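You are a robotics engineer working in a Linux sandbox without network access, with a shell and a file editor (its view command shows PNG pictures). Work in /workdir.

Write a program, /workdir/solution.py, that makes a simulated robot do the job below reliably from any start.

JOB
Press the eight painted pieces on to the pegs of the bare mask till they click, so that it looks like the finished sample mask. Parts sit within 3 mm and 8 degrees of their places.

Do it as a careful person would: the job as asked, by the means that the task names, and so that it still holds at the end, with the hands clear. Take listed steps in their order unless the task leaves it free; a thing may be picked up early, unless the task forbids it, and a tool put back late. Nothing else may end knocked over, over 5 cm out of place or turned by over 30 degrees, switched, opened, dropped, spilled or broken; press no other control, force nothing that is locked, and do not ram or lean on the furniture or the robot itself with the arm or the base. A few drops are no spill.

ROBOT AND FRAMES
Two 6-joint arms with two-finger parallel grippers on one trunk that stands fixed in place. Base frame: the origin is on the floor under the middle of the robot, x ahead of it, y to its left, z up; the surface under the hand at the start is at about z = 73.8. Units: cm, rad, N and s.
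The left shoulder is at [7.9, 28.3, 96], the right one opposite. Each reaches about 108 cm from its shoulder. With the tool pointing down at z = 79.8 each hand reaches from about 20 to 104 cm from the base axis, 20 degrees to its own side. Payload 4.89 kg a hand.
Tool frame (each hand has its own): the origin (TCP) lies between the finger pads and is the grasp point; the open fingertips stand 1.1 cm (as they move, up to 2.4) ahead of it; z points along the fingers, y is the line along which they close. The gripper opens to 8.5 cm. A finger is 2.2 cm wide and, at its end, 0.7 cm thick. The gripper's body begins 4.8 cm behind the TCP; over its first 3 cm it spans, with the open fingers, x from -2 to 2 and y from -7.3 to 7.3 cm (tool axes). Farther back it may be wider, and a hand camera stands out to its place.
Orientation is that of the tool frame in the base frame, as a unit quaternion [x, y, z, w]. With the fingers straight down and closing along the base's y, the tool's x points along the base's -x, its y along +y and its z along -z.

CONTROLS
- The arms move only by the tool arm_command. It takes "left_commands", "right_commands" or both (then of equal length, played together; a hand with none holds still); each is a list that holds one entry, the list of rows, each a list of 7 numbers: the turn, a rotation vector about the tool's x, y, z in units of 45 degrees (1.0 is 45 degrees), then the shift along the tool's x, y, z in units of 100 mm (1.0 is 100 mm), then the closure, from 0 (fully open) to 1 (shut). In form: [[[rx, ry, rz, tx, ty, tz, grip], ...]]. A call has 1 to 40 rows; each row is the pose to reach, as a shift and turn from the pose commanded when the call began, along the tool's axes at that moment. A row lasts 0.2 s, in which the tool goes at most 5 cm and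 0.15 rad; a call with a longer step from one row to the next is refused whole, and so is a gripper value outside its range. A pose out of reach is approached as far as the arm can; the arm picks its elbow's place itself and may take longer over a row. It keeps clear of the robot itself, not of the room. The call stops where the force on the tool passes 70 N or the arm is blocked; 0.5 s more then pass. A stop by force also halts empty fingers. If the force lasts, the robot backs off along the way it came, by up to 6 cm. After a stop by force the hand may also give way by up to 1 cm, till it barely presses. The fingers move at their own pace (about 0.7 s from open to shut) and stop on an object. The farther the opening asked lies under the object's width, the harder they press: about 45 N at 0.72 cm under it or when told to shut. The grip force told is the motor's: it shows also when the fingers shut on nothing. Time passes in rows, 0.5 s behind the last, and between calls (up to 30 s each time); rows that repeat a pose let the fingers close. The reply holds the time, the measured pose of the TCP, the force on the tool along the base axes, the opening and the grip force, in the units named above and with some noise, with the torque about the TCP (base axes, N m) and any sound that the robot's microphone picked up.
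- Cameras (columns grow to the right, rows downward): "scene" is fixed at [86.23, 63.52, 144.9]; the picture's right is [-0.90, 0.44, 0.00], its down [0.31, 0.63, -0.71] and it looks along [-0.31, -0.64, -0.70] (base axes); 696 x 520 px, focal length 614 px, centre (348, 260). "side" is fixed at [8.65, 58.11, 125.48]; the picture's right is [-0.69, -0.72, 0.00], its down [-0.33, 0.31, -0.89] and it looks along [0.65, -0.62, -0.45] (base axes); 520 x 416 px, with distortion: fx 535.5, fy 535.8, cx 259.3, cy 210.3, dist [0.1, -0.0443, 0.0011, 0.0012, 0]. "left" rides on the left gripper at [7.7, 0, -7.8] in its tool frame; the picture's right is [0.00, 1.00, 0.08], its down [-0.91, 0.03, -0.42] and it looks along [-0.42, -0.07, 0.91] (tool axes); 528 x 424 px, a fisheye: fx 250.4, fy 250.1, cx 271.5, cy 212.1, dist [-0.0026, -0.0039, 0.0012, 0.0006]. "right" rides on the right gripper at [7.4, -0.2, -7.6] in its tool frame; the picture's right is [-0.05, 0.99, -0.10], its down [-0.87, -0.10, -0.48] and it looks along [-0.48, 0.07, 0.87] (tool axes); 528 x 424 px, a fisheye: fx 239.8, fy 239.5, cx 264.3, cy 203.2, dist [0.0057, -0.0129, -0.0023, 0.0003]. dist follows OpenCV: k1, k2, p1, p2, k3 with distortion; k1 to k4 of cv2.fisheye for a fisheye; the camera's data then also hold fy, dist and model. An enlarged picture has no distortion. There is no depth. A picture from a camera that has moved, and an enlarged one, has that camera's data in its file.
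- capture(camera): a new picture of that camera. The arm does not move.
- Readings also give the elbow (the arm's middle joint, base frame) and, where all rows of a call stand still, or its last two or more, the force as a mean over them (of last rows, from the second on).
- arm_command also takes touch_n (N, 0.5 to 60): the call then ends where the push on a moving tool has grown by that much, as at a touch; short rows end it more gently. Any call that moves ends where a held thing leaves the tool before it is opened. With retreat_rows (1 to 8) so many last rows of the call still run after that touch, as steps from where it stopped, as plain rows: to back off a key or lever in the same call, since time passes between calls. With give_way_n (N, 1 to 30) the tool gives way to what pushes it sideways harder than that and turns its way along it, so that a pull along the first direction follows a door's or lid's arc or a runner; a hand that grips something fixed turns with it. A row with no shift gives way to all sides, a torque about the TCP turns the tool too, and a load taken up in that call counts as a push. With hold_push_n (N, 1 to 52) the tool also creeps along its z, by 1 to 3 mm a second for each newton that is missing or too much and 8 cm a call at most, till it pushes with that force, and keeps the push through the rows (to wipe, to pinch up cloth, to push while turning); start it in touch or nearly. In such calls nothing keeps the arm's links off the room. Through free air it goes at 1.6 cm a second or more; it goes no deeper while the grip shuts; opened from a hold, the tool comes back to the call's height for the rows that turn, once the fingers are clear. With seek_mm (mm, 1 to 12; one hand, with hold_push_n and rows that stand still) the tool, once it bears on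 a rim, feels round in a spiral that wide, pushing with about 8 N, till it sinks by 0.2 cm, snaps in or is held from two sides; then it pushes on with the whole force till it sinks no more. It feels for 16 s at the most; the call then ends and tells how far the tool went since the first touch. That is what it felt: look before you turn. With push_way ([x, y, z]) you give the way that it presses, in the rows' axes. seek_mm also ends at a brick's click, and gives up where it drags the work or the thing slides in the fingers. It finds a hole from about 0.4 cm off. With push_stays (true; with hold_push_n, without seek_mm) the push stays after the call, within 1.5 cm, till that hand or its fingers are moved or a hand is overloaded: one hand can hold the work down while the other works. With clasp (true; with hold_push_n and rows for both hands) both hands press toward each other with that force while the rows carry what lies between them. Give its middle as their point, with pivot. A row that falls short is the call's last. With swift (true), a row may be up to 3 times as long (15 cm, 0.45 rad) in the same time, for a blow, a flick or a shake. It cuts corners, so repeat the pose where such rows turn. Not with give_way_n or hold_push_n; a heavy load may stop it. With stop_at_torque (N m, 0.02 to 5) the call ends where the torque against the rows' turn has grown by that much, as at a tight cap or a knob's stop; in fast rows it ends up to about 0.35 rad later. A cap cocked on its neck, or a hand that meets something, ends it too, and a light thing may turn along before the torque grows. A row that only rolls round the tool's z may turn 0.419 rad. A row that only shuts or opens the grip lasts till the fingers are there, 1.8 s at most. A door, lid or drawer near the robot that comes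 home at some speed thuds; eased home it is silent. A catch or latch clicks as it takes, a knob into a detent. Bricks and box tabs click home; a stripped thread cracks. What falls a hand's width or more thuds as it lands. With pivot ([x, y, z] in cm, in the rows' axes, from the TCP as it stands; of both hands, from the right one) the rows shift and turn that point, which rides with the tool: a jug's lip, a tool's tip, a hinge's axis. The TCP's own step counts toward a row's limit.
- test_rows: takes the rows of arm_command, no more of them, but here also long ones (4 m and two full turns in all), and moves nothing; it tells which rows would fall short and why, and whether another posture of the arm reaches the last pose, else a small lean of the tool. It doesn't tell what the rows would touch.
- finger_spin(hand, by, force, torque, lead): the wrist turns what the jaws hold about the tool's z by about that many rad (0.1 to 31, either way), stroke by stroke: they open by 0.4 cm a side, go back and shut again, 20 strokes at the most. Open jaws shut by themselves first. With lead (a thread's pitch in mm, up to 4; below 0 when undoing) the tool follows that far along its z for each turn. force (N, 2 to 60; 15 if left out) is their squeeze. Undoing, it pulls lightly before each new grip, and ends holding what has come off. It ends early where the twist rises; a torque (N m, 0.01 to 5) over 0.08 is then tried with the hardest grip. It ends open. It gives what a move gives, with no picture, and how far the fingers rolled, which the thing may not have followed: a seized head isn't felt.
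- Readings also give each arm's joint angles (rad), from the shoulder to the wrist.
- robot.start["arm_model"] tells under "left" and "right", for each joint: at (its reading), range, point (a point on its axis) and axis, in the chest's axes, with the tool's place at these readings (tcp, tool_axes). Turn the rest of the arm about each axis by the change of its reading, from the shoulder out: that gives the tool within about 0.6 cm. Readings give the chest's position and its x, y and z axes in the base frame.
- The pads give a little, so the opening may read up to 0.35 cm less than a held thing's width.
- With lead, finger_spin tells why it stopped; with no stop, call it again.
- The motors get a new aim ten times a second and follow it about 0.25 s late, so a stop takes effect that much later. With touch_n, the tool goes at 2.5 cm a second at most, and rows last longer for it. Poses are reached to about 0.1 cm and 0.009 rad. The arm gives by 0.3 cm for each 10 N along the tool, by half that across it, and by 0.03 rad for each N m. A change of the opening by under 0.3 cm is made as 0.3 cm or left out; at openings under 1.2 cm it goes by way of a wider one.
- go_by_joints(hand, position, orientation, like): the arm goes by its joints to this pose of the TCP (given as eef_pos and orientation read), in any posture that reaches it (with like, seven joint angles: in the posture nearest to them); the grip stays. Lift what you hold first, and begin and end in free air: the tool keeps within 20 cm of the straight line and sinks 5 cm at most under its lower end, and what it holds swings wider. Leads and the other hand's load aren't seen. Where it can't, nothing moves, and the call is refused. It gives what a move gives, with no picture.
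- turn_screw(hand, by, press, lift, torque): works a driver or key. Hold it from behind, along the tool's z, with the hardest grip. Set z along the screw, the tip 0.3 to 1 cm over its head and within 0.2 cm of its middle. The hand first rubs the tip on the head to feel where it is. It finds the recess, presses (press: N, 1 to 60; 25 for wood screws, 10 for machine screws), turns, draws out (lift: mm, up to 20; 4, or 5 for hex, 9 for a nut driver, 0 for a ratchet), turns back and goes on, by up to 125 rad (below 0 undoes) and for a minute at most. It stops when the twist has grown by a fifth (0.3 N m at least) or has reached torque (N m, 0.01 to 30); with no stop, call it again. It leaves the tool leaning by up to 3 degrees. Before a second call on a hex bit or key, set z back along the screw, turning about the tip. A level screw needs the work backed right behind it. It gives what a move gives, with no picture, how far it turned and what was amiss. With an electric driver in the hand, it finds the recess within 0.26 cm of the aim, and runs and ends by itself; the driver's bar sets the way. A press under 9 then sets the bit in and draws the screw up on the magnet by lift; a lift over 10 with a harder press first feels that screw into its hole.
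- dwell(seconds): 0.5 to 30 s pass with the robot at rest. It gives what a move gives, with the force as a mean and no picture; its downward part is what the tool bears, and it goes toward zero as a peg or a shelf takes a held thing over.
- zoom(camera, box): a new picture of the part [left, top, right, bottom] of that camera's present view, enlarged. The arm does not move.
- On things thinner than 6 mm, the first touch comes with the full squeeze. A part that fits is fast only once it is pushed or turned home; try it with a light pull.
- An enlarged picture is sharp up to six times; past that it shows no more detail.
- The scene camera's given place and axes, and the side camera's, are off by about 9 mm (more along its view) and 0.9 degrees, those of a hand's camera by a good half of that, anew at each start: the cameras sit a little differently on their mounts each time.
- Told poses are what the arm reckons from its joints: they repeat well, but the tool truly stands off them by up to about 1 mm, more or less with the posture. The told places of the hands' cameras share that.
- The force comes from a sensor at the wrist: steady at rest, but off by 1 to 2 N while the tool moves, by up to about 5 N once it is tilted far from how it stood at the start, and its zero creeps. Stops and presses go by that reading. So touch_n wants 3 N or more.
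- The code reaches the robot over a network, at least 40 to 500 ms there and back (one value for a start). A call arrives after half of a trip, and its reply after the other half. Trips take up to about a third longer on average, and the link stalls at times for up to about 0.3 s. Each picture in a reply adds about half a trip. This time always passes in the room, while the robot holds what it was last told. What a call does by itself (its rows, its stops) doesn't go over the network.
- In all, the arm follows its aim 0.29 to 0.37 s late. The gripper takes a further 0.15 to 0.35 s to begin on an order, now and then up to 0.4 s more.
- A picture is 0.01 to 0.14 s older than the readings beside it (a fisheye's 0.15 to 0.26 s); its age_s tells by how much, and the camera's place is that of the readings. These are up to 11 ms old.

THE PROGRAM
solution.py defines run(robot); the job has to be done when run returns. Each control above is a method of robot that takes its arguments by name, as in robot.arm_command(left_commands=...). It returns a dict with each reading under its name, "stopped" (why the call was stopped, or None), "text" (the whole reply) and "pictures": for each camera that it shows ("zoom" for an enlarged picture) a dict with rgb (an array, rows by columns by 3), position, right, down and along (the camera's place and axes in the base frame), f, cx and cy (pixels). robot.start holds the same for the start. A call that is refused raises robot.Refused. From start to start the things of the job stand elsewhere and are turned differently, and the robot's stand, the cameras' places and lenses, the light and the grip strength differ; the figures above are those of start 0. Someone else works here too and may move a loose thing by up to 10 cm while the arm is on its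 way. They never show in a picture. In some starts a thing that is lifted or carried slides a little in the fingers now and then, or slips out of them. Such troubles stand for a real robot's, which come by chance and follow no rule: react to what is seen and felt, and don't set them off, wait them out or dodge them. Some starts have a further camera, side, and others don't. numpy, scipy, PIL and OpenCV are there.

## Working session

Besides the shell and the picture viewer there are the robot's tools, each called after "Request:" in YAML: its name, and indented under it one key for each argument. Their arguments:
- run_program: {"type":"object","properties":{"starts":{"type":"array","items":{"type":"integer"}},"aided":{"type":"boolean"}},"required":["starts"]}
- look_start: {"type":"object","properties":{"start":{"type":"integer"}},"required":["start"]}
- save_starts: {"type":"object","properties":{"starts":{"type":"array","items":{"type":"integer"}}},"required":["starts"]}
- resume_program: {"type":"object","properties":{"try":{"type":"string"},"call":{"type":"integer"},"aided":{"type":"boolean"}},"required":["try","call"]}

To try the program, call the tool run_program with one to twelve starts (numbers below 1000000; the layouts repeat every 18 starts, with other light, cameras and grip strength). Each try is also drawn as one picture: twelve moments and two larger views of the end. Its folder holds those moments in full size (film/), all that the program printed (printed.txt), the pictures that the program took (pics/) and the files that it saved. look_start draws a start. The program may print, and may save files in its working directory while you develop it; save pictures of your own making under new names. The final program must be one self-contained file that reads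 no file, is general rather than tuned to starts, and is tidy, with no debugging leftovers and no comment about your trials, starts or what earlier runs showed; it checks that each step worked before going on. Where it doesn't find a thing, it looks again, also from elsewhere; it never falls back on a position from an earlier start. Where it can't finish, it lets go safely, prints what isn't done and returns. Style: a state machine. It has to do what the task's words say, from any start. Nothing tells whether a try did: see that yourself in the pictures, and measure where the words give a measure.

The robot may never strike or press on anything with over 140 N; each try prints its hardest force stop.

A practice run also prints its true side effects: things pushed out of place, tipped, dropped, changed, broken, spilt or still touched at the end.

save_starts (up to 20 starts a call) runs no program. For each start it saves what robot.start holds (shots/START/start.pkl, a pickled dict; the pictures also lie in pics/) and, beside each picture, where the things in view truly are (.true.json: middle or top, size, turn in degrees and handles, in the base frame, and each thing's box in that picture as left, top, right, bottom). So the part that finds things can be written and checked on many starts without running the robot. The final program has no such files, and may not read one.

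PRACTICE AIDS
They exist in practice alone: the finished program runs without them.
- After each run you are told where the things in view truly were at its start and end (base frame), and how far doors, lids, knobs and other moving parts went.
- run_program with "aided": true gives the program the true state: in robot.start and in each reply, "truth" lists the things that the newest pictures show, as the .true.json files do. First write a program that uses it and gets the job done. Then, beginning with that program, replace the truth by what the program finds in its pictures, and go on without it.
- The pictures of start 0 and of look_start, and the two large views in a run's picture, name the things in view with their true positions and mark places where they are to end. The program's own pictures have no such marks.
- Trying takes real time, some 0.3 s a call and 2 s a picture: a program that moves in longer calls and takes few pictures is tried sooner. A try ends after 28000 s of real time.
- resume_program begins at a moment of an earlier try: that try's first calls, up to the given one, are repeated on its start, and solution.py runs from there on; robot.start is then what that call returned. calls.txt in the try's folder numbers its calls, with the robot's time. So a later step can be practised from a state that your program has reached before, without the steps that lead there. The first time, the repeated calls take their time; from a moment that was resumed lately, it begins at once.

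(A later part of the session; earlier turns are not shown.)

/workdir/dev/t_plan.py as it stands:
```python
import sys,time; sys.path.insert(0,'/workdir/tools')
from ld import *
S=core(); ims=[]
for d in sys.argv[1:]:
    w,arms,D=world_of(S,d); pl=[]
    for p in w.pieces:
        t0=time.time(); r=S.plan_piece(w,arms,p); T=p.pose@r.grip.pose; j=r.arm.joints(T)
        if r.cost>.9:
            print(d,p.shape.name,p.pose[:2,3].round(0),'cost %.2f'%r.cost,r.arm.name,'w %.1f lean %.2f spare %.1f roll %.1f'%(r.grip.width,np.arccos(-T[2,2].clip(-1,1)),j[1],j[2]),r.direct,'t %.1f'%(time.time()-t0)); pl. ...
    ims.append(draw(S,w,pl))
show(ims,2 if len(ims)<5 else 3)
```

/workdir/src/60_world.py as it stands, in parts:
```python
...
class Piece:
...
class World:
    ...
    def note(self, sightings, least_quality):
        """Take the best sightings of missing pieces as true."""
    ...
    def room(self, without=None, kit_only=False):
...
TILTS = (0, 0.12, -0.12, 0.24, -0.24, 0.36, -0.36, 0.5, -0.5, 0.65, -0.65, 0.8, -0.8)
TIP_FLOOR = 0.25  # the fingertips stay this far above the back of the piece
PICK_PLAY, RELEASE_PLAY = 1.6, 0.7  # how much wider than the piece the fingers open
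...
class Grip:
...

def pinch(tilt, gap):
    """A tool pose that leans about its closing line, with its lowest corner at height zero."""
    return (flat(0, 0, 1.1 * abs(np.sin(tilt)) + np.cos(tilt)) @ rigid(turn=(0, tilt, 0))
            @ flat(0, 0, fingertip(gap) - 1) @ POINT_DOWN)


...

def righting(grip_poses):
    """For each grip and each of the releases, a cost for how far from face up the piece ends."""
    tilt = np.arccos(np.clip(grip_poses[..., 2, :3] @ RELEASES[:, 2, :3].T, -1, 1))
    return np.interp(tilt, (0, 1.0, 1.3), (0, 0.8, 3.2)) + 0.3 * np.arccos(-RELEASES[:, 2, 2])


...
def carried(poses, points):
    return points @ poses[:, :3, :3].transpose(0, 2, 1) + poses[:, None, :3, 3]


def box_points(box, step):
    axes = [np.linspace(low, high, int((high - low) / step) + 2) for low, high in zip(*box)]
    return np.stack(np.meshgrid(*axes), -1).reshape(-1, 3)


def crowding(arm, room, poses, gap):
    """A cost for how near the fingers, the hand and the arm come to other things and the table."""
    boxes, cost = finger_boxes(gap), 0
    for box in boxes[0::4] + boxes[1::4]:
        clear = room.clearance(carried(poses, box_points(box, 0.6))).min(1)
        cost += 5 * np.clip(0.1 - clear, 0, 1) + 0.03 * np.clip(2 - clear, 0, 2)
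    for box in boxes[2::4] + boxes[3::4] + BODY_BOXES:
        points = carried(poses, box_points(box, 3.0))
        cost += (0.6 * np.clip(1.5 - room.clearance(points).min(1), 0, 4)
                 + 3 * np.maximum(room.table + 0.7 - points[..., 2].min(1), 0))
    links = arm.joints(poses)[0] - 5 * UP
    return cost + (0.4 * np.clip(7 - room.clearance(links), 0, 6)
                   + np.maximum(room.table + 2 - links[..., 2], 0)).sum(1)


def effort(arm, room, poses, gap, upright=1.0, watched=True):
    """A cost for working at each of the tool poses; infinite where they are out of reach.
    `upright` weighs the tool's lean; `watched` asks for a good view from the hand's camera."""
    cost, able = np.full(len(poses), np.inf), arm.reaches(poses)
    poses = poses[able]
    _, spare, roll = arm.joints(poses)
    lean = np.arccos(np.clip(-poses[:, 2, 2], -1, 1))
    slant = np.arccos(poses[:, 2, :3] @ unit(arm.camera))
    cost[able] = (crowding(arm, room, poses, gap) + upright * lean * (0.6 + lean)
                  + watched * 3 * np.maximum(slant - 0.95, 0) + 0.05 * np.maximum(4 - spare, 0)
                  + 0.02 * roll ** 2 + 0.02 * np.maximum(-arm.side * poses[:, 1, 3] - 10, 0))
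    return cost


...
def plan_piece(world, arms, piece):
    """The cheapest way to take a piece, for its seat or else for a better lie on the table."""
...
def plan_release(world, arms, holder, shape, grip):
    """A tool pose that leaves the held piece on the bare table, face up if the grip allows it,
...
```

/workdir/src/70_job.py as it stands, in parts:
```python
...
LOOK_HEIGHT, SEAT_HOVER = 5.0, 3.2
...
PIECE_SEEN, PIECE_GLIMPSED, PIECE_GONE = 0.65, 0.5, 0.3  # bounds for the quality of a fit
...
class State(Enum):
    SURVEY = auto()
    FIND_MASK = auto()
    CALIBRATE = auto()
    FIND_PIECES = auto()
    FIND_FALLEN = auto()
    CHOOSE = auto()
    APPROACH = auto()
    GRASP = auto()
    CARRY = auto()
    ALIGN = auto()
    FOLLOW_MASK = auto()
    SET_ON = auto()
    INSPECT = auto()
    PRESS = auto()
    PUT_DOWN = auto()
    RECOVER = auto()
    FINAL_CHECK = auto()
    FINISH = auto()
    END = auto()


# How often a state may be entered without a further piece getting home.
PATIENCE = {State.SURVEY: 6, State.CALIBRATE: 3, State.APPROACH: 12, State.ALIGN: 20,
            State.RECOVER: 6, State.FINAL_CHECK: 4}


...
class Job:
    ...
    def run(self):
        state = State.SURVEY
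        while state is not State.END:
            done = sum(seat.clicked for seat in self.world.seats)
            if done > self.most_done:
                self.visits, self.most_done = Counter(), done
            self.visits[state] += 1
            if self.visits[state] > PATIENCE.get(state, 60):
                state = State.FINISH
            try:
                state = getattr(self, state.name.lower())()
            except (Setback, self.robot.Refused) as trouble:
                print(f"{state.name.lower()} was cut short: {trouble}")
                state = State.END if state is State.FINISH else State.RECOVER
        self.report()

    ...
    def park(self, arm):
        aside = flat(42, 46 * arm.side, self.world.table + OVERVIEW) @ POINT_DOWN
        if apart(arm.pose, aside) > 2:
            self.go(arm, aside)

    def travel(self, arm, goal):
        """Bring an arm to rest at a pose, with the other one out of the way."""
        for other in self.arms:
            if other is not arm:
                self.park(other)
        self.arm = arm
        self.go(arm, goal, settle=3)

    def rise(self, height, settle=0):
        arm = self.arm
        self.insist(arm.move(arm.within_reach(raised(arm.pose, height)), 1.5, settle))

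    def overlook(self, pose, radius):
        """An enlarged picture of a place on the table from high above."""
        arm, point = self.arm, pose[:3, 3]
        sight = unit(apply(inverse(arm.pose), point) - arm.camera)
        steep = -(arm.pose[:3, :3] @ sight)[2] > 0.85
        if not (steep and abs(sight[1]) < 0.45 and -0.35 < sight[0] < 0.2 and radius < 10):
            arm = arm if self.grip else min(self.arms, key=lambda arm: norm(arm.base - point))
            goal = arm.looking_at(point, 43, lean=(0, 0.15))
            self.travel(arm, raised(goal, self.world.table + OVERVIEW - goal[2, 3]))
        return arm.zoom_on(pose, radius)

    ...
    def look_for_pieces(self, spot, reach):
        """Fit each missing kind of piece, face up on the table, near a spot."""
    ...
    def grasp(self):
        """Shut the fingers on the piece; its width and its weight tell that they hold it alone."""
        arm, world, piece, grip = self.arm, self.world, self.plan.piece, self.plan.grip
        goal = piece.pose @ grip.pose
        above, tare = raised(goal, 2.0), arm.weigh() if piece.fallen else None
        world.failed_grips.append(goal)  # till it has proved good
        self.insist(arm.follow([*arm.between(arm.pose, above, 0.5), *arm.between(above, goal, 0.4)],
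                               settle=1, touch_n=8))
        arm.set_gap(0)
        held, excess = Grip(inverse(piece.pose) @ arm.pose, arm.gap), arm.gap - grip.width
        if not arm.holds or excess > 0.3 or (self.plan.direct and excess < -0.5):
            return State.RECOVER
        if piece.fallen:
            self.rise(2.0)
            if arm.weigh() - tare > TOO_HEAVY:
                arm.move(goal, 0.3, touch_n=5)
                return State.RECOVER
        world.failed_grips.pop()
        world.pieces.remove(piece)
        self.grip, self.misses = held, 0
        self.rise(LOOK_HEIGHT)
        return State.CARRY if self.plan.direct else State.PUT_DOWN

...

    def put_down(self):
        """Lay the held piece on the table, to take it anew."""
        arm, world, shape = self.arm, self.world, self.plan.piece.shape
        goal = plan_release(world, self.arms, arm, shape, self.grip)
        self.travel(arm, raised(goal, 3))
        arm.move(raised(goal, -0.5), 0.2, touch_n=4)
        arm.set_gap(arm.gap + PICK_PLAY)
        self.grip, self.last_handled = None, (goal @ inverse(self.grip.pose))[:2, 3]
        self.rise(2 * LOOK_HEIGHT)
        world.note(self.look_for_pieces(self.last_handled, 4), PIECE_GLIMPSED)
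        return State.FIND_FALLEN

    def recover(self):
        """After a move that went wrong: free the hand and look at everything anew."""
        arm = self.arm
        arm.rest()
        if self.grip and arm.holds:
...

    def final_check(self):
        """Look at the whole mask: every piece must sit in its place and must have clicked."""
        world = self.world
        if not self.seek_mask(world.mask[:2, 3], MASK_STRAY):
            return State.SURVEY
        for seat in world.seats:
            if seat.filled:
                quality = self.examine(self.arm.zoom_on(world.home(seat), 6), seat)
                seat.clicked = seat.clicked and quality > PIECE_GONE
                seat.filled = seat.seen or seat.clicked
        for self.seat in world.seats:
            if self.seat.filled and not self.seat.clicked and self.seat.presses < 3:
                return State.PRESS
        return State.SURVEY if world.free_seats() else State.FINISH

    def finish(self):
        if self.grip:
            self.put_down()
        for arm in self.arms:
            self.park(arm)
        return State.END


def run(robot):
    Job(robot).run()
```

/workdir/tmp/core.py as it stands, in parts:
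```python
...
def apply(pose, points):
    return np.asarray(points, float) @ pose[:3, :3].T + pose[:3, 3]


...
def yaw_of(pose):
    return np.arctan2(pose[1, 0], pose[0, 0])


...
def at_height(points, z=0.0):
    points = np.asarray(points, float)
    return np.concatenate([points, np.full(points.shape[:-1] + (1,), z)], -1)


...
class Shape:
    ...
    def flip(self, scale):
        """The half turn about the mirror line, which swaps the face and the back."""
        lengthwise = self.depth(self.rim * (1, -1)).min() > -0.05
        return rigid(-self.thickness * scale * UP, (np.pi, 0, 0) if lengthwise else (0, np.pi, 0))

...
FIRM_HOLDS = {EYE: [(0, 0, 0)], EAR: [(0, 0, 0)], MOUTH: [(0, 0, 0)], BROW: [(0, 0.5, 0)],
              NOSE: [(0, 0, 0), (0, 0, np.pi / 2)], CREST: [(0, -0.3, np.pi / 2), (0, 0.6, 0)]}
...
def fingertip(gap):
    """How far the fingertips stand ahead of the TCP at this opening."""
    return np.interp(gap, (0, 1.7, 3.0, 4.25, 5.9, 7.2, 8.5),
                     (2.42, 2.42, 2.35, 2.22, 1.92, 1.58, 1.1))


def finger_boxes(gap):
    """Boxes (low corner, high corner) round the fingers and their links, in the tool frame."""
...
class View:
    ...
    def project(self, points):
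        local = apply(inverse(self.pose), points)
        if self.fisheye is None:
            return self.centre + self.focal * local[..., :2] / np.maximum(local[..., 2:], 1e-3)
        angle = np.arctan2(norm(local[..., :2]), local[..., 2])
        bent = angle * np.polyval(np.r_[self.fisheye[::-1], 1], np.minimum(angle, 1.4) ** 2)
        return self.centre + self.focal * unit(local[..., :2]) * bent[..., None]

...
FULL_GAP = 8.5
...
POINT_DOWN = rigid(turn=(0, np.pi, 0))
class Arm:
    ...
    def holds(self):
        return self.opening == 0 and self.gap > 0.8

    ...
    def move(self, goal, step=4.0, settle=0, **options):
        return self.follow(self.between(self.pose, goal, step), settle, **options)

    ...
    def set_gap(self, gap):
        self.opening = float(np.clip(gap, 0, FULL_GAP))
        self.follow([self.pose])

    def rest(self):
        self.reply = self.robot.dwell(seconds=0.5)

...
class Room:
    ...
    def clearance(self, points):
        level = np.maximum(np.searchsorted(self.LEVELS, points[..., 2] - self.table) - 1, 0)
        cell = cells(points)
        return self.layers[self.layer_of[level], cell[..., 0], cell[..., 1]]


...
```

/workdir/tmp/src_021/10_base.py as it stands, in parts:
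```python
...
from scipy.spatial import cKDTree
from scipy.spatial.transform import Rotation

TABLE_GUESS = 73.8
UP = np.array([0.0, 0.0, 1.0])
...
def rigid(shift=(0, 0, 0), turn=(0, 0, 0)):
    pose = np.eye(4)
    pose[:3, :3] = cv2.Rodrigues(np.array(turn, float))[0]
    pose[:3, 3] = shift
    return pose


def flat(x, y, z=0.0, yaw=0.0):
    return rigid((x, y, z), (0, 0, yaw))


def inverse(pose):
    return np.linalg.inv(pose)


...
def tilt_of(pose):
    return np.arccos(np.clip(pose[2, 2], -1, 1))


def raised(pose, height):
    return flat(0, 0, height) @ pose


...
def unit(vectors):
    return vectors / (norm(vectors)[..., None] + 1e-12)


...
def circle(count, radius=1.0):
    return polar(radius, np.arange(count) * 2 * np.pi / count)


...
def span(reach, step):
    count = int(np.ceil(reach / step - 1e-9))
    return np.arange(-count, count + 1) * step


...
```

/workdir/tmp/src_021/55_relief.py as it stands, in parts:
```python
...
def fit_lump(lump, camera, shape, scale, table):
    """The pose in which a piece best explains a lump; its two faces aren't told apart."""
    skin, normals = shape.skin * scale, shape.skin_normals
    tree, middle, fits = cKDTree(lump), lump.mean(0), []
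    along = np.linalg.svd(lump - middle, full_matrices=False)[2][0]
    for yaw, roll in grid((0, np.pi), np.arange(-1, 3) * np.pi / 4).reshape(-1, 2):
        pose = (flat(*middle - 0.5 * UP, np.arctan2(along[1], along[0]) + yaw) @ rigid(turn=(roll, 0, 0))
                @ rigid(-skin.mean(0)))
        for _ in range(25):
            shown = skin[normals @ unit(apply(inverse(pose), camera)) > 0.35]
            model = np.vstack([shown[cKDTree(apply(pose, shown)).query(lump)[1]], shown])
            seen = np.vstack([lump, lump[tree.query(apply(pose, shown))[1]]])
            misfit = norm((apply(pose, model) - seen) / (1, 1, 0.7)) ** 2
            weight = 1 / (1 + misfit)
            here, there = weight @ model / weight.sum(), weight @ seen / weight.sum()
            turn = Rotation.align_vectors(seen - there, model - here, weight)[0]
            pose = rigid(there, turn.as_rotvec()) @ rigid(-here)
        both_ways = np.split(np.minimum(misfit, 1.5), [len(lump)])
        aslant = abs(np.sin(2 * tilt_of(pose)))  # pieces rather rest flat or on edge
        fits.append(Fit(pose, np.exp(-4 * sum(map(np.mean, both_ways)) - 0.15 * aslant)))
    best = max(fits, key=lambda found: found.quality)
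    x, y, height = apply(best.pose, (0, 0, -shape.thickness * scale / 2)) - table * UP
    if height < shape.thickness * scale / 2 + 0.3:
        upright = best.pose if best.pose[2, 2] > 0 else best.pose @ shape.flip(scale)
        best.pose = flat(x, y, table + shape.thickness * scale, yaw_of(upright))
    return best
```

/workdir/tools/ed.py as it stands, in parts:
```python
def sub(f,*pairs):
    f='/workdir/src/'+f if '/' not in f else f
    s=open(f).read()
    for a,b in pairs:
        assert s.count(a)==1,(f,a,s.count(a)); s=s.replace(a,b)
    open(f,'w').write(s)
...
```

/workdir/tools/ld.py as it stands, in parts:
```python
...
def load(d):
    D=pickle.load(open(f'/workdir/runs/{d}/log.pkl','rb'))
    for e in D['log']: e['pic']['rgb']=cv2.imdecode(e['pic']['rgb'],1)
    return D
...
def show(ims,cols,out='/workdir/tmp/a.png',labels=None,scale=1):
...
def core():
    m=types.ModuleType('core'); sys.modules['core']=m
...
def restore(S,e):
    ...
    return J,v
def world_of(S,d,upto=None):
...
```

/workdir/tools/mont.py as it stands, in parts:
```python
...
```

```bash
cd /workdir && for r in 22_27 22_37 22_28; do echo "--- $r"; python3 tools/rep.py c $r 0 999 900 | grep -E "^[0-9]+ (CHOOSE|GRASP) " | grep -A1 -E "plan brow.*FALLEN" | sed -E 's/#[0-9]+ arm_c [a-z]+ t=[0-9.]+ //g; s/spare.*DETOUR//; s/stopped in row [0-9]+ \([a-z]+ hand\)://; s/; the commanded pose is now the measured one//; s/\{.touch_n.: [0-9]\}//g' | grep -v '^--' | cut -c1-400 | head -8; done
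```

```text
--- 22_27
45 CHOOSE brow | plan brow [64.8 8.1] cost 2.267 left w 2.23 lean 0.12  FALLEN tilt 28 right 0.23
47 GRASP brow | [64.62, 6.96, 83.88] F [-0.2, -0.8, -0.2] gap 3.89 0.0 | [64.61, 6.97, 78.94] F [0.0, -0.2, 0.6] gap 3.89 0.1  | [64.59, 6.91, 78.98] F [0.1, -0.7, -0.5] gap 0.0 69.5 STOP  the force on the tool passed its limit at 70 N (the readings are from after the stop)
53 CHOOSE brow | plan brow [64.8 8.4] cost 5.791 left w 5.501 lean 0.0  FALLEN tilt 0 right 0.01
55 GRASP brow | [64.31, 9.24, 82.05] F [-0.5, -0.3, 0.4] gap 7.12 0.0 | [64.24, 9.24, 77.07] F [-0.3, -0.8, 0.1] gap 7.12 0.0  | [64.22, 9.24, 77.36] F [-1.1, -1.2, 0.4] gap 3.4 21.2 STOP  the held thing left the tool | [64.3, 9.24, 79.36] F [-0.5, -0.3, -3.8] gap 3.29 87.5 | [64.27, 9.25, 79.37] F [-0.7, -0.7, -3.8] gap 3.29 88.1 | [64.22, 9.28, 77.38] F [0.2, -0.3, -1.9] gap 3.29 87.9  TOUCH
61 CHOOSE brow | plan brow [65.1 9.6] cost 5.896 left w 5.656 lean 0.0  FALLEN tilt 1 right 0.01
63 GRASP brow | [65.99, 8.9, 82.0] F [-0.1, -0.4, 0.3] gap 7.28 0.0 | [65.84, 9.03, 77.01] F [0.0, 0.2, 1.1] gap 7.28 0.1  | [65.92, 8.92, 77.46] F [-0.6, -2.4, 8.2] gap 3.24 87.5 | [65.82, 9.03, 78.87] F [-0.1, -0.6, -3.7] gap 3.24 87.6 | [65.84, 9.02, 78.88] F [-0.5, -0.8, -3.8] gap 3.24 87.8 | [65.93, 9.02, 77.47] F [-0.3, -0.5, 0.9] gap 3.24 87.5  TOUCH
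69 CHOOSE brow | plan brow [65.9 9.7] cost 5.834 left w 5.51 lean 0.0  FALLEN tilt 1 right 0.01
71 GRASP brow | [65.47, 10.55, 82.11] F [-0.6, -0.7, 0.2] gap 7.12 0.1 | [65.29, 10.48, 77.08] F [-0.1, -0.6, 0.7] gap 7.12 0.0  | [65.33, 10.44, 77.35] F [-0.7, -0.4, 0.1] gap 3.79 0.1 STOP  the force on the tool passed its limit at 70 N (the readings are from after the stop) | [65.31, 10.47, 79.27] F [-0.8, -0.2, -0.3] gap 0.0 50.7 | [65.32, 10.47, 79.27] F [-0.5, -0.2, 0.0] gap 0.0 51.4 | [65.3
--- 22_37
45 CHOOSE brow | plan brow [90. -5.9] cost 2.273 right w 1.973 lean 0.12  FALLEN tilt 35 right 0.30
47 GRASP brow | [89.98, -6.07, 83.62] F [1.1, 0.2, 0.2] gap 3.58 0.1 | [89.91, -5.98, 78.62] F [1.1, 0.8, -0.4] gap 3.58 0.0  | [89.89, -5.91, 79.32] F [-1.5, 1.6, 11.2] gap 0.0 50.0
53 CHOOSE brow | plan brow [90. -5.9] cost 2.717 right w 3.404 lean 0.12  FALLEN tilt 32 right 0.42
55 GRASP brow | [89.97, -6.06, 83.5] F [1.5, 0.9, 0.6] gap 4.99 0.0 | [89.86, -5.98, 78.51] F [1.6, 1.4, 0.1] gap 4.99 0.1  | [89.94, -6.01, 79.36] F [0.6, -0.3, 13.5] gap 0.0 49.9
61 CHOOSE brow | plan brow [89.9 -5.9] cost 2.598 right w 3.371 lean 0.24  FALLEN tilt 31 right 0.17
63 GRASP brow | [89.94, -6.03, 83.72] F [1.8, 1.0, 0.5] gap 5.06 0.1 | [89.9, -6.04, 78.68] F [2.2, 1.4, 1.2] gap 5.06 0.0  | [89.98, -6.1, 79.14] F [3.3, 0.5, 5.6] gap 0.0 48.0 STOP  the force on the tool passed its limit at 70 N (the readings are from after the stop)
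69 CHOOSE brow | plan brow [89.1 -6.] cost 2.86 right w 3.93 lean 0.0  FALLEN tilt 9 right 0.07
71 GRASP brow | [89.31, -4.91, 83.45] F [1.2, 1.1, 0.4] gap 5.5 0.0 | [89.55, -4.92, 78.45] F [1.6, 1.5, 0.7] gap 5.5 0.1  | [89.58, -4.92, 78.61] F [0.7, 0.6, 4.3] gap 0.0 49.5
--- 22_28
31 CHOOSE brow | plan brow [83.1 -6.7] cost 5.171 left w 7.404 lean 0.65  FALLEN tilt 1 right 0.21
33 GRASP brow | [82.97, -7.62, 82.91] F [-2.1, -1.4, 1.2] gap 8.52 0.2 | [82.91, -7.91, 78.13] F [-1.9, -1.7, 1.8] gap 8.52 0.0  | [82.96, -7.93, 78.37] F [-2.0, -1.3, 6.5] gap 4.37 33.3 | [82.94, -7.93, 80.09] F [-2.1, -1.7, 0.5] gap 3.19 1.2 STOP  the held thing left the tool
39 CHOOSE brow | plan brow [81.3 -5.5] cost 5.174 right w 7.411 lean 0.65  FALLEN tilt 1 right 0.21
41 GRASP brow | [81.85, -6.38, 83.03] F [0.2, 1.0, -2.1] gap 8.52 0.0 | [81.91, -6.37, 78.06] F [0.2, 1.4, -2.0] gap 8.52 0.1  | [81.95, -6.38, 78.32] F [0.1, 1.0, 3.2] gap 4.51 31.3 | [81.94, -6.37, 80.02] F [0.7, 1.0, -2.7] gap 3.48 0.0 STOP  the held thing left the tool
47 CHOOSE brow | plan brow [78.8 -5.3] cost 5.212 right w 7.406 lean 0.65  FALLEN tilt 1 right 0.21
49 GRASP brow | [79.7, -5.72, 83.06] F [-1.1, 2.0, -2.2] gap 8.47 0.0 | [79.75, -5.71, 78.03] F [-1.4, 2.2, -2.0] gap 8.47 0.1  | [79.8, -5.71, 78.35] F [-2.5, 4.4, 3.2] gap 4.51 30.7 | [79.79, -5.7, 79.91] F [-1.1, 1.7, -4.5] gap 4.51 29.9 STOP  the held thing left the tool
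55 CHOOSE brow | plan brow [77.3 -5.6] cost 5.815 left w 5.497 lean 0.0  FALLEN tilt 1 right 0.01
57 GRASP brow | [76.14, -5.32, 82.6] F [0.2, 0.0, -0.4] gap 7.13 0.0 | [76.3, -5.45, 77.9] F [-0.1, -0.4, 0.2] gap 7.13 0.2  | [76.39, -5.5, 78.36] F [0.3, -0.6, 0.4] gap 1.68 33.4 STOP  the force on the tool passed its limit at 70 N (the readings are from after the stop) | [76.4, -5.49, 80.35] F [0.2, -0.4, -0.4] gap 1.68 33.4 | [76.39, -5.49, 80.33] F [-0.1, 0.0, -0.3] gap 1.68 34.0 | [76.41, -5
```

```bash
cd /workdir && cat > tools/vg.py <<'E'
import sys; sys.path.insert(0,'/workdir/tools')
from ld import *
S=core(); ims=[]; lab=[]
name=sys.argv[1]; N=int(sys.argv[2])
for d in sys.argv[3:]:
    L=load('%03d_start%s'%(int(d.split('_')[0]),d.split('_')[1]))['log']; n=0
    for k,e in enumerate(L[:-1]):
        if e['state']=='find_fallen' and L[k+1]['state']!='find_fallen' and L[k+1]['st']['piece'][0]==name and n<N:
            J,v=restore(S,e); im=v.rgb.copy(); sh=getattr(S,name.upper()); p=L[k+1]['st']['piece'][1]
            cv2.polylines(im,[v.project(S.apply(p,S.at_height(sh.outline)*J.world.scale)).astype(np.int32)],True,(255,0,0),1)
            ims.append(cv2.resize(im,(400,400),interpolation=cv2.INTER_AREA)); lab.append(f'{d} {k}'); n+=1
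show(ims,4,labels=lab)
E
python3 tools/vg.py brow 4 22_27 22_37 22_28
```

```text
(no output)
```

View /workdir/tmp/a.png

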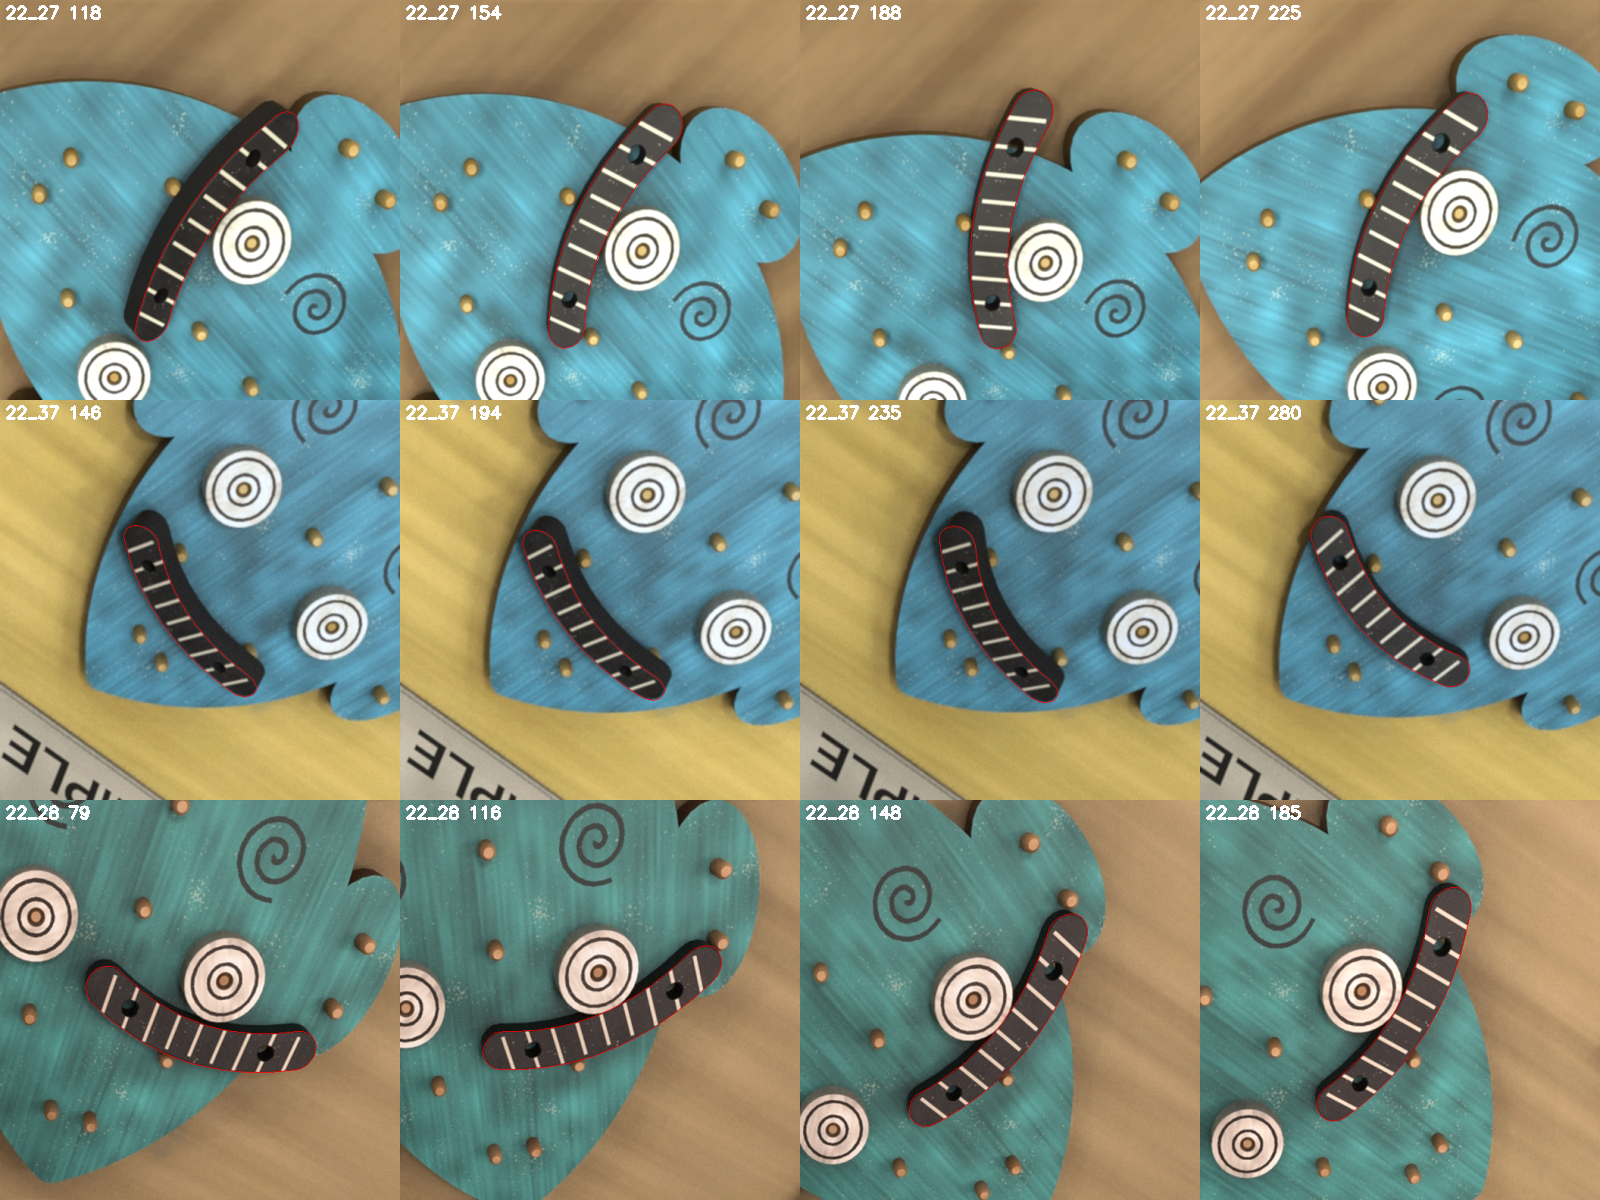

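```bash
cd /workdir && python3 - <<'E'
import sys; sys.path.insert(0,'tools')
from ed import *
sub('10_base.py',('from scipy.spatial.transform import Rotation\n','from scipy.spatial.transform import Rotation\nfrom scipy.special import softmax\n'))
between('60_world.py','def pinch','def righting','''def pinches(gap):
    """Tool poses that lean about their closing line, with their lowest corner at height zero."""
    return np.array([rigid((0, 0, 1.1 * abs(np.sin(tilt)) + np.cos(tilt)), (0, tilt, 0))
                     for tilt in TILTS]) @ flat(0, 0, fingertip(gap) - 1) @ POINT_DOWN


def straddle(frame, points, depth=np.inf):
    """For fingers that close along the frame's y on a solid with these points, at most so deep:
    the frame moved to between their tips, and the solid's width there."""
    local = apply(inverse(frame), points)
    between = local[np.abs(local[:, 0]) < 1.2]
    (_, near, bottom), (_, far, top) = between.min(0), between.max(0)
    return frame @ flat(0, (near + far) / 2, max(bottom + TIP_FLOOR, top - depth)), far - near


def slant(foot, skin, normals):
    """How far from square the pads meet a surface, with `foot` between their tips."""
    local = apply(inverse(foot), skin)
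    off_pads = (np.abs(local[:, 0]) > 1.1) | (local[:, 2] < 0.2)
    weights = softmax(np.outer((10, -10), local[:, 1]) - 99 * off_pads, axis=1)
    (far, near), (far_way, near_way) = weights @ local, weights @ normals @ foot[:3, :3]
    return np.arccos(unit(np.array([far - near, far_way, -near_way]))[:, 1]).max()


def firm_grips(shape, scale):
    for (x, y, yaw), turn in product(FIRM_HOLDS[shape], np.arange(0, shape.period or 1, np.pi)):
        foot, width = straddle(flat(x * scale, y * scale, yaw=yaw + turn), shape.corners * scale)
        yield from (Grip(pose, width) for pose in foot @ pinches(width))


def loose_grips(piece, scale):
    """Grips from all sides that will do to move a piece, however it lies: groups of tool poses
    in the piece's frame, each with its width and a cost for how poorly it holds."""
    shape, upward = piece.shape, piece.pose[2, :3]
    solid, lines = np.vstack([shape.skin, shape.corners]) * scale, [*at_height(circle(36)), UP, -UP]
    for closing in (line for line in lines if abs(line @ upward) < 0.72):
        frame, along = rigid(solid.mean(0)), unit(np.cross(closing, upward))
        frame[:3, :3] = np.c_[along, closing, np.cross(along, closing)]
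        length = apply(inverse(frame), solid)[:, 0]
        for aside, depth in product(span(shape.radius, 0.7), (1.8, 0.7)):
            if length.min() + 0.3 < aside < length.max() - 0.3:
                foot, width = straddle(frame @ flat(aside, 0), solid, depth)
                cost = 3 * slant(foot, shape.skin * scale, shape.skin_normals) ** 2 + 0.25 / depth
                if width + 1 < FULL_GAP:
                    yield foot @ pinches(width), width, cost + 0.08 * (abs(aside) + width)


''')
sub('60_world.py',('''        clear = room.clearance(carried(poses, box_points(box, 0.6))).min(1)
        cost += 5 * np.clip(0.1 - clear, 0, 1) + 0.03 * np.clip(2 - clear, 0, 2)
''','''        points = carried(poses, box_points(box, 0.6))
        clear = room.clearance(points).min(1)
        cost += (5 * np.clip(0.1 - clear, 0, 1) + 0.03 * np.clip(2 - clear, 0, 2)
                 + 15 * np.maximum(room.table + 0.1 - points[..., 2].min(1), 0))
'''),
('''    slant = np.arccos(poses[:, 2, :3] @ unit(arm.camera))''','''    sight = np.arccos(poses[:, 2, :3] @ unit(arm.camera))'''),
('np.maximum(slant - 0.95, 0)','np.maximum(sight - 0.95, 0)'))
sub('70_job.py',('''        arm.set_gap(0)
        held, excess = Grip(inverse(piece.pose) @ arm.pose, arm.gap), arm.gap - grip.width
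        if not arm.holds or excess > 0.3 or (self.plan.direct and excess < -0.5):
            return State.RECOVER
''','''        arm.set_gap(grip.width - 0.9 if piece.fallen else 0)  # shut, they might ride up on it
        arm.opening, held = 0, Grip(inverse(piece.pose) @ arm.pose, arm.gap)
        least = grip.width - 0.5 if self.plan.direct or piece.fallen else 0
        if not (arm.holds and least < arm.gap < grip.width + 0.3):
            return State.RECOVER
'''),
('''    FINAL_CHECK = auto()
''','''    FINAL_CHECK = auto()
    GIVE_UP = auto()
'''),
('''PATIENCE = {State.SURVEY: 6, State.CALIBRATE: 3, State.APPROACH: 12, State.ALIGN: 20,
            State.RECOVER: 6, State.FINAL_CHECK: 4}
''','''PATIENCE = {State.SURVEY: 10, State.CALIBRATE: 4, State.APPROACH: 16, State.ALIGN: 20,
            State.RECOVER: 12, State.FINAL_CHECK: 6}
AFTER_SETBACK = {State.GIVE_UP: State.FINISH, State.FINISH: State.END}
'''),
('''                state = State.FINISH
            try:''','''                state = State.GIVE_UP
            try:'''),
('state = State.END if state is State.FINISH else State.RECOVER','state = AFTER_SETBACK.get(state, State.RECOVER)'),
('''    def overlook(self''','''    def let_go(self):
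        arm = self.arm
        self.last_handled = (arm.pose @ inverse(self.grip.pose) if self.grip else arm.pose)[:2, 3]
        self.grip = None
        arm.set_gap(arm.gap + PICK_PLAY)
        self.rise(2 * LOOK_HEIGHT)

    def lay_aside(self):
        """Lay the held piece on a bare part of the table."""
        goal = plan_release(self.world, self.arms, self.arm, self.plan.piece.shape, self.grip)
        self.travel(self.arm, raised(goal, 3))
        self.arm.move(raised(goal, -0.5), 0.2, touch_n=4)
        self.let_go()

    def overlook(self'''))
between('70_job.py','    def put_down(self):','    def final_check','''    def put_down(self):
        """Lay the held piece aside, to take it anew."""
        self.lay_aside()
        self.world.note(self.look_for_pieces(self.last_handled, 4), PIECE_GLIMPSED)
        return State.FIND_FALLEN

    def recover(self):
        """After a move that went wrong: free the hand and look at everything anew."""
        self.arm.rest()
        if self.grip and self.arm.holds:
            self.rise(3)
            return State.PUT_DOWN
        self.let_go()
        return State.SURVEY

''')
between('70_job.py','    def finish(self):','def run(robot)','''    def give_up(self):
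        if self.grip:
            self.lay_aside()
        return State.FINISH

    def finish(self):
        """Leave the hands empty and clear of the work."""
        arm = self.arm
        if arm.holds:
            low = raised(arm.pose, self.world.table + fingertip(0) - arm.pose[2, 3])
            arm.move(low, 0.4, touch_n=4)
            self.let_go()
        for arm in sorted(self.arms, key=lambda arm: arm is not self.arm):
            self.park(arm)
        return State.END


''')
E
cat > dev/t_loose.py <<'E'
import sys,time; sys.path.insert(0,'/workdir/tools')
from ld import *
S=core(); ims=[]; lab=[]
for a in sys.argv[1:]:
    r_,s_,*ks=a.split('_'); d='%03d_start%s'%(int(r_),s_)
    w0,arms,D=world_of(S,d); L=D['log']
    ks=[int(k) for k in ks] or [k for k,e in enumerate(L[:-1]) if e['state']=='find_fallen' and L[k+1]['state'] in('put_down','survey')]
    for k in ks:
        J,v=restore(S,L[k]); w=J.world; w.chart=w0.chart
        n,pose=L[k+1]['st']['piece']; p=S.Piece(getattr(S,n.upper()),pose,1,True); w.pieces=[p]
        t0=time.time(); r=S.plan_piece(w,arms,p); T=p.pose@r.grip.pose
        lab.append('%s t%.0f c%.1f w%.1f l%.1f %.0fs'%(s_,np.degrees(S.tilt_of(pose)),r.cost,r.grip.width,np.arccos(-T[2,2].clip(-1,1)),time.time()-t0))
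        im=v.rgb.copy()
        for g in (r.grip.width,r.grip.opening):
          for b in S.finger_boxes(g)[0::4]:
            c=np.array(np.meshgrid(*zip(*b))).reshape(3,-1).T; cv2.polylines(im,[cv2.convexHull(v.project(S.apply(T,c)).astype(np.int32))],True,(255,255,255),2)
        ims.append(cv2.resize(im,(300,300),interpolation=cv2.INTER_AREA))
show(ims,5,labels=lab)
E
python3 dev/t_loose.py 22_27_118_154_188 22_37_146_280 22_28_79_148 20_12_222 20_25_224 20_17 20_20
```

```text
(no output)
```

View /workdir/tmp/a.png

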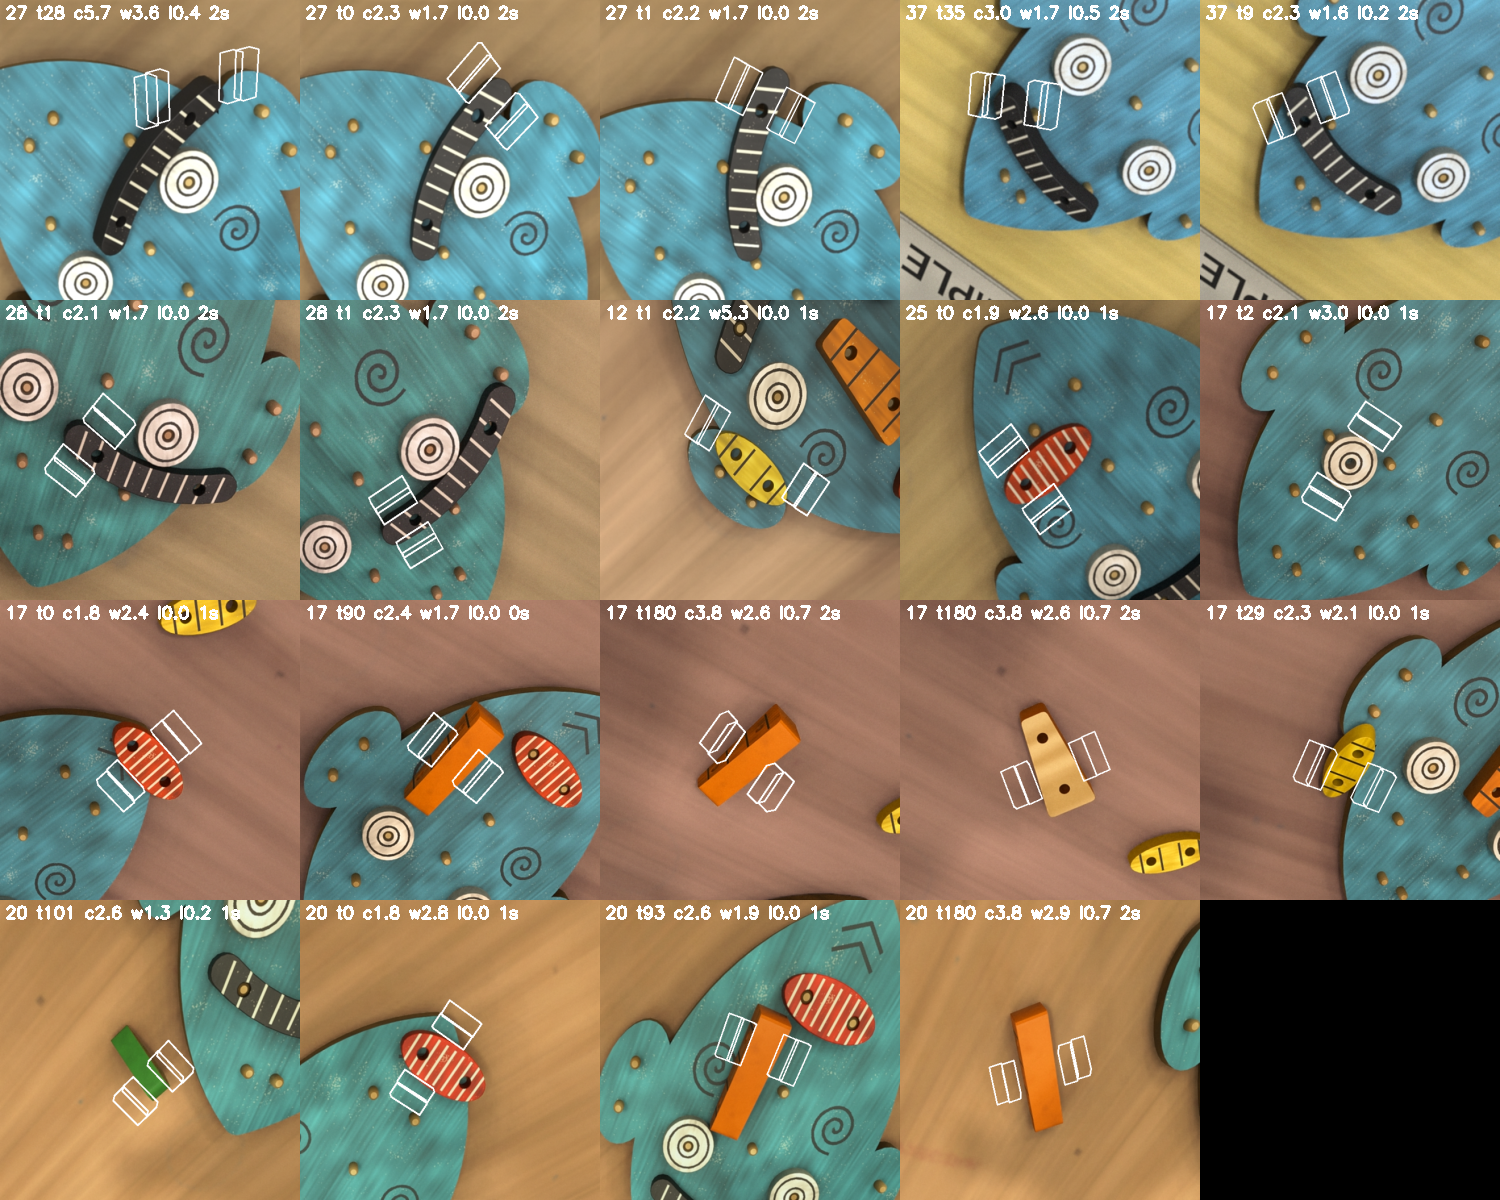

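```bash
cd /workdir && python3 - <<'E'
import sys; sys.path.insert(0,'tools')
from ed import *
sub('55_relief.py',('''    x, y, height = apply(best.pose, (0, 0, -shape.thickness * scale / 2)) - table * UP
    if height < shape.thickness * scale / 2 + 0.3:
        upright = best.pose if best.pose[2, 2] > 0 else best.pose @ shape.flip(scale)
        best.pose = flat(x, y, table + shape.thickness * scale, yaw_of(upright))
''','''    x, y, _ = apply(best.pose, (0, 0, -shape.thickness * scale / 2))
    top = table + shape.thickness * scale
    if np.percentile(lump[:, 2], 90) < top + 0.35:
        upright = best.pose if best.pose[2, 2] > 0 else best.pose @ shape.flip(scale)
        best.pose = flat(x, y, top, yaw_of(upright))
'''))
sub('60_world.py',('''    solid, lines = np.vstack([shape.skin, shape.corners]) * scale, [*at_height(circle(36)), UP, -UP]
    for closing in (line for line in lines if abs(line @ upward) < 0.72):
''','''    solid = np.vstack([shape.skin, shape.corners]) * scale
    square = [line for line in (*at_height(circle(36)), UP, -UP) if abs(line @ upward) < 0.72]
    level = [unit(line - line @ upward * upward) for line in square if abs(line @ upward) > 0.15]
    for closing in square + level:
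'''))
sub('70_job.py',('arm.set_gap(grip.width - 0.9 if piece.fallen else 0)','arm.set_gap(grip.width - 1.2 if piece.fallen else 0)'),
('''        arm.opening, held = 0, Grip(inverse(piece.pose) @ arm.pose, arm.gap)
        least = grip.width - 0.5 if self.plan.direct or piece.fallen else 0
''','''        least = grip.width - 0.5 if self.plan.direct else arm.opening + 0.25
        arm.opening, held = 0, Grip(inverse(piece.pose) @ arm.pose, arm.gap)
'''))
E
python3 dev/t_loose.py 22_27_118 22_37_146_235 22_26 22_28 20_25 && cp tmp/a.png tmp/b.png; python3 dev/t_plan.py 011_start3 011_start8 011_start5 013_start12 013_start13 013_start16 013_start17 011_start1
```

```text
011_start3 crest [102.   1.] cost 3.68 right w 3.8 lean 0.80 spare 0.8 roll 2.8 False t 1.4
011_start8 eye [106.  14.] cost 2.59 left w 3.4 lean 0.80 spare 1.1 roll 2.8 True t 1.2
013_start13 brow [ 83. -10.] cost 1.36 right w 1.6 lean 0.00 spare 9.4 roll -0.9 False t 2.0
013_start13 ear [ 79. -21.] cost 2.01 right w 5.1 lean 0.00 spare 16.7 roll 1.9 False t 1.3
013_start13 mouth [100.  38.] cost 2.13 left w 5.3 lean 0.12 spare 1.5 roll -0.3 False t 1.2
013_start17 eye [95. -2.] cost 0.98 right w 3.0 lean 0.36 spare 2.4 roll 2.6 True t 0.2
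013_start17 brow [84. 18.] cost 1.58 left w 1.6 lean 0.24 spare 8.1 roll 1.3 False t 2.0
011_start1 mouth [75. 20.] cost 1.78 left w 2.5 lean 0.24 spare 17.1 roll -0.8 True t 1.4
```

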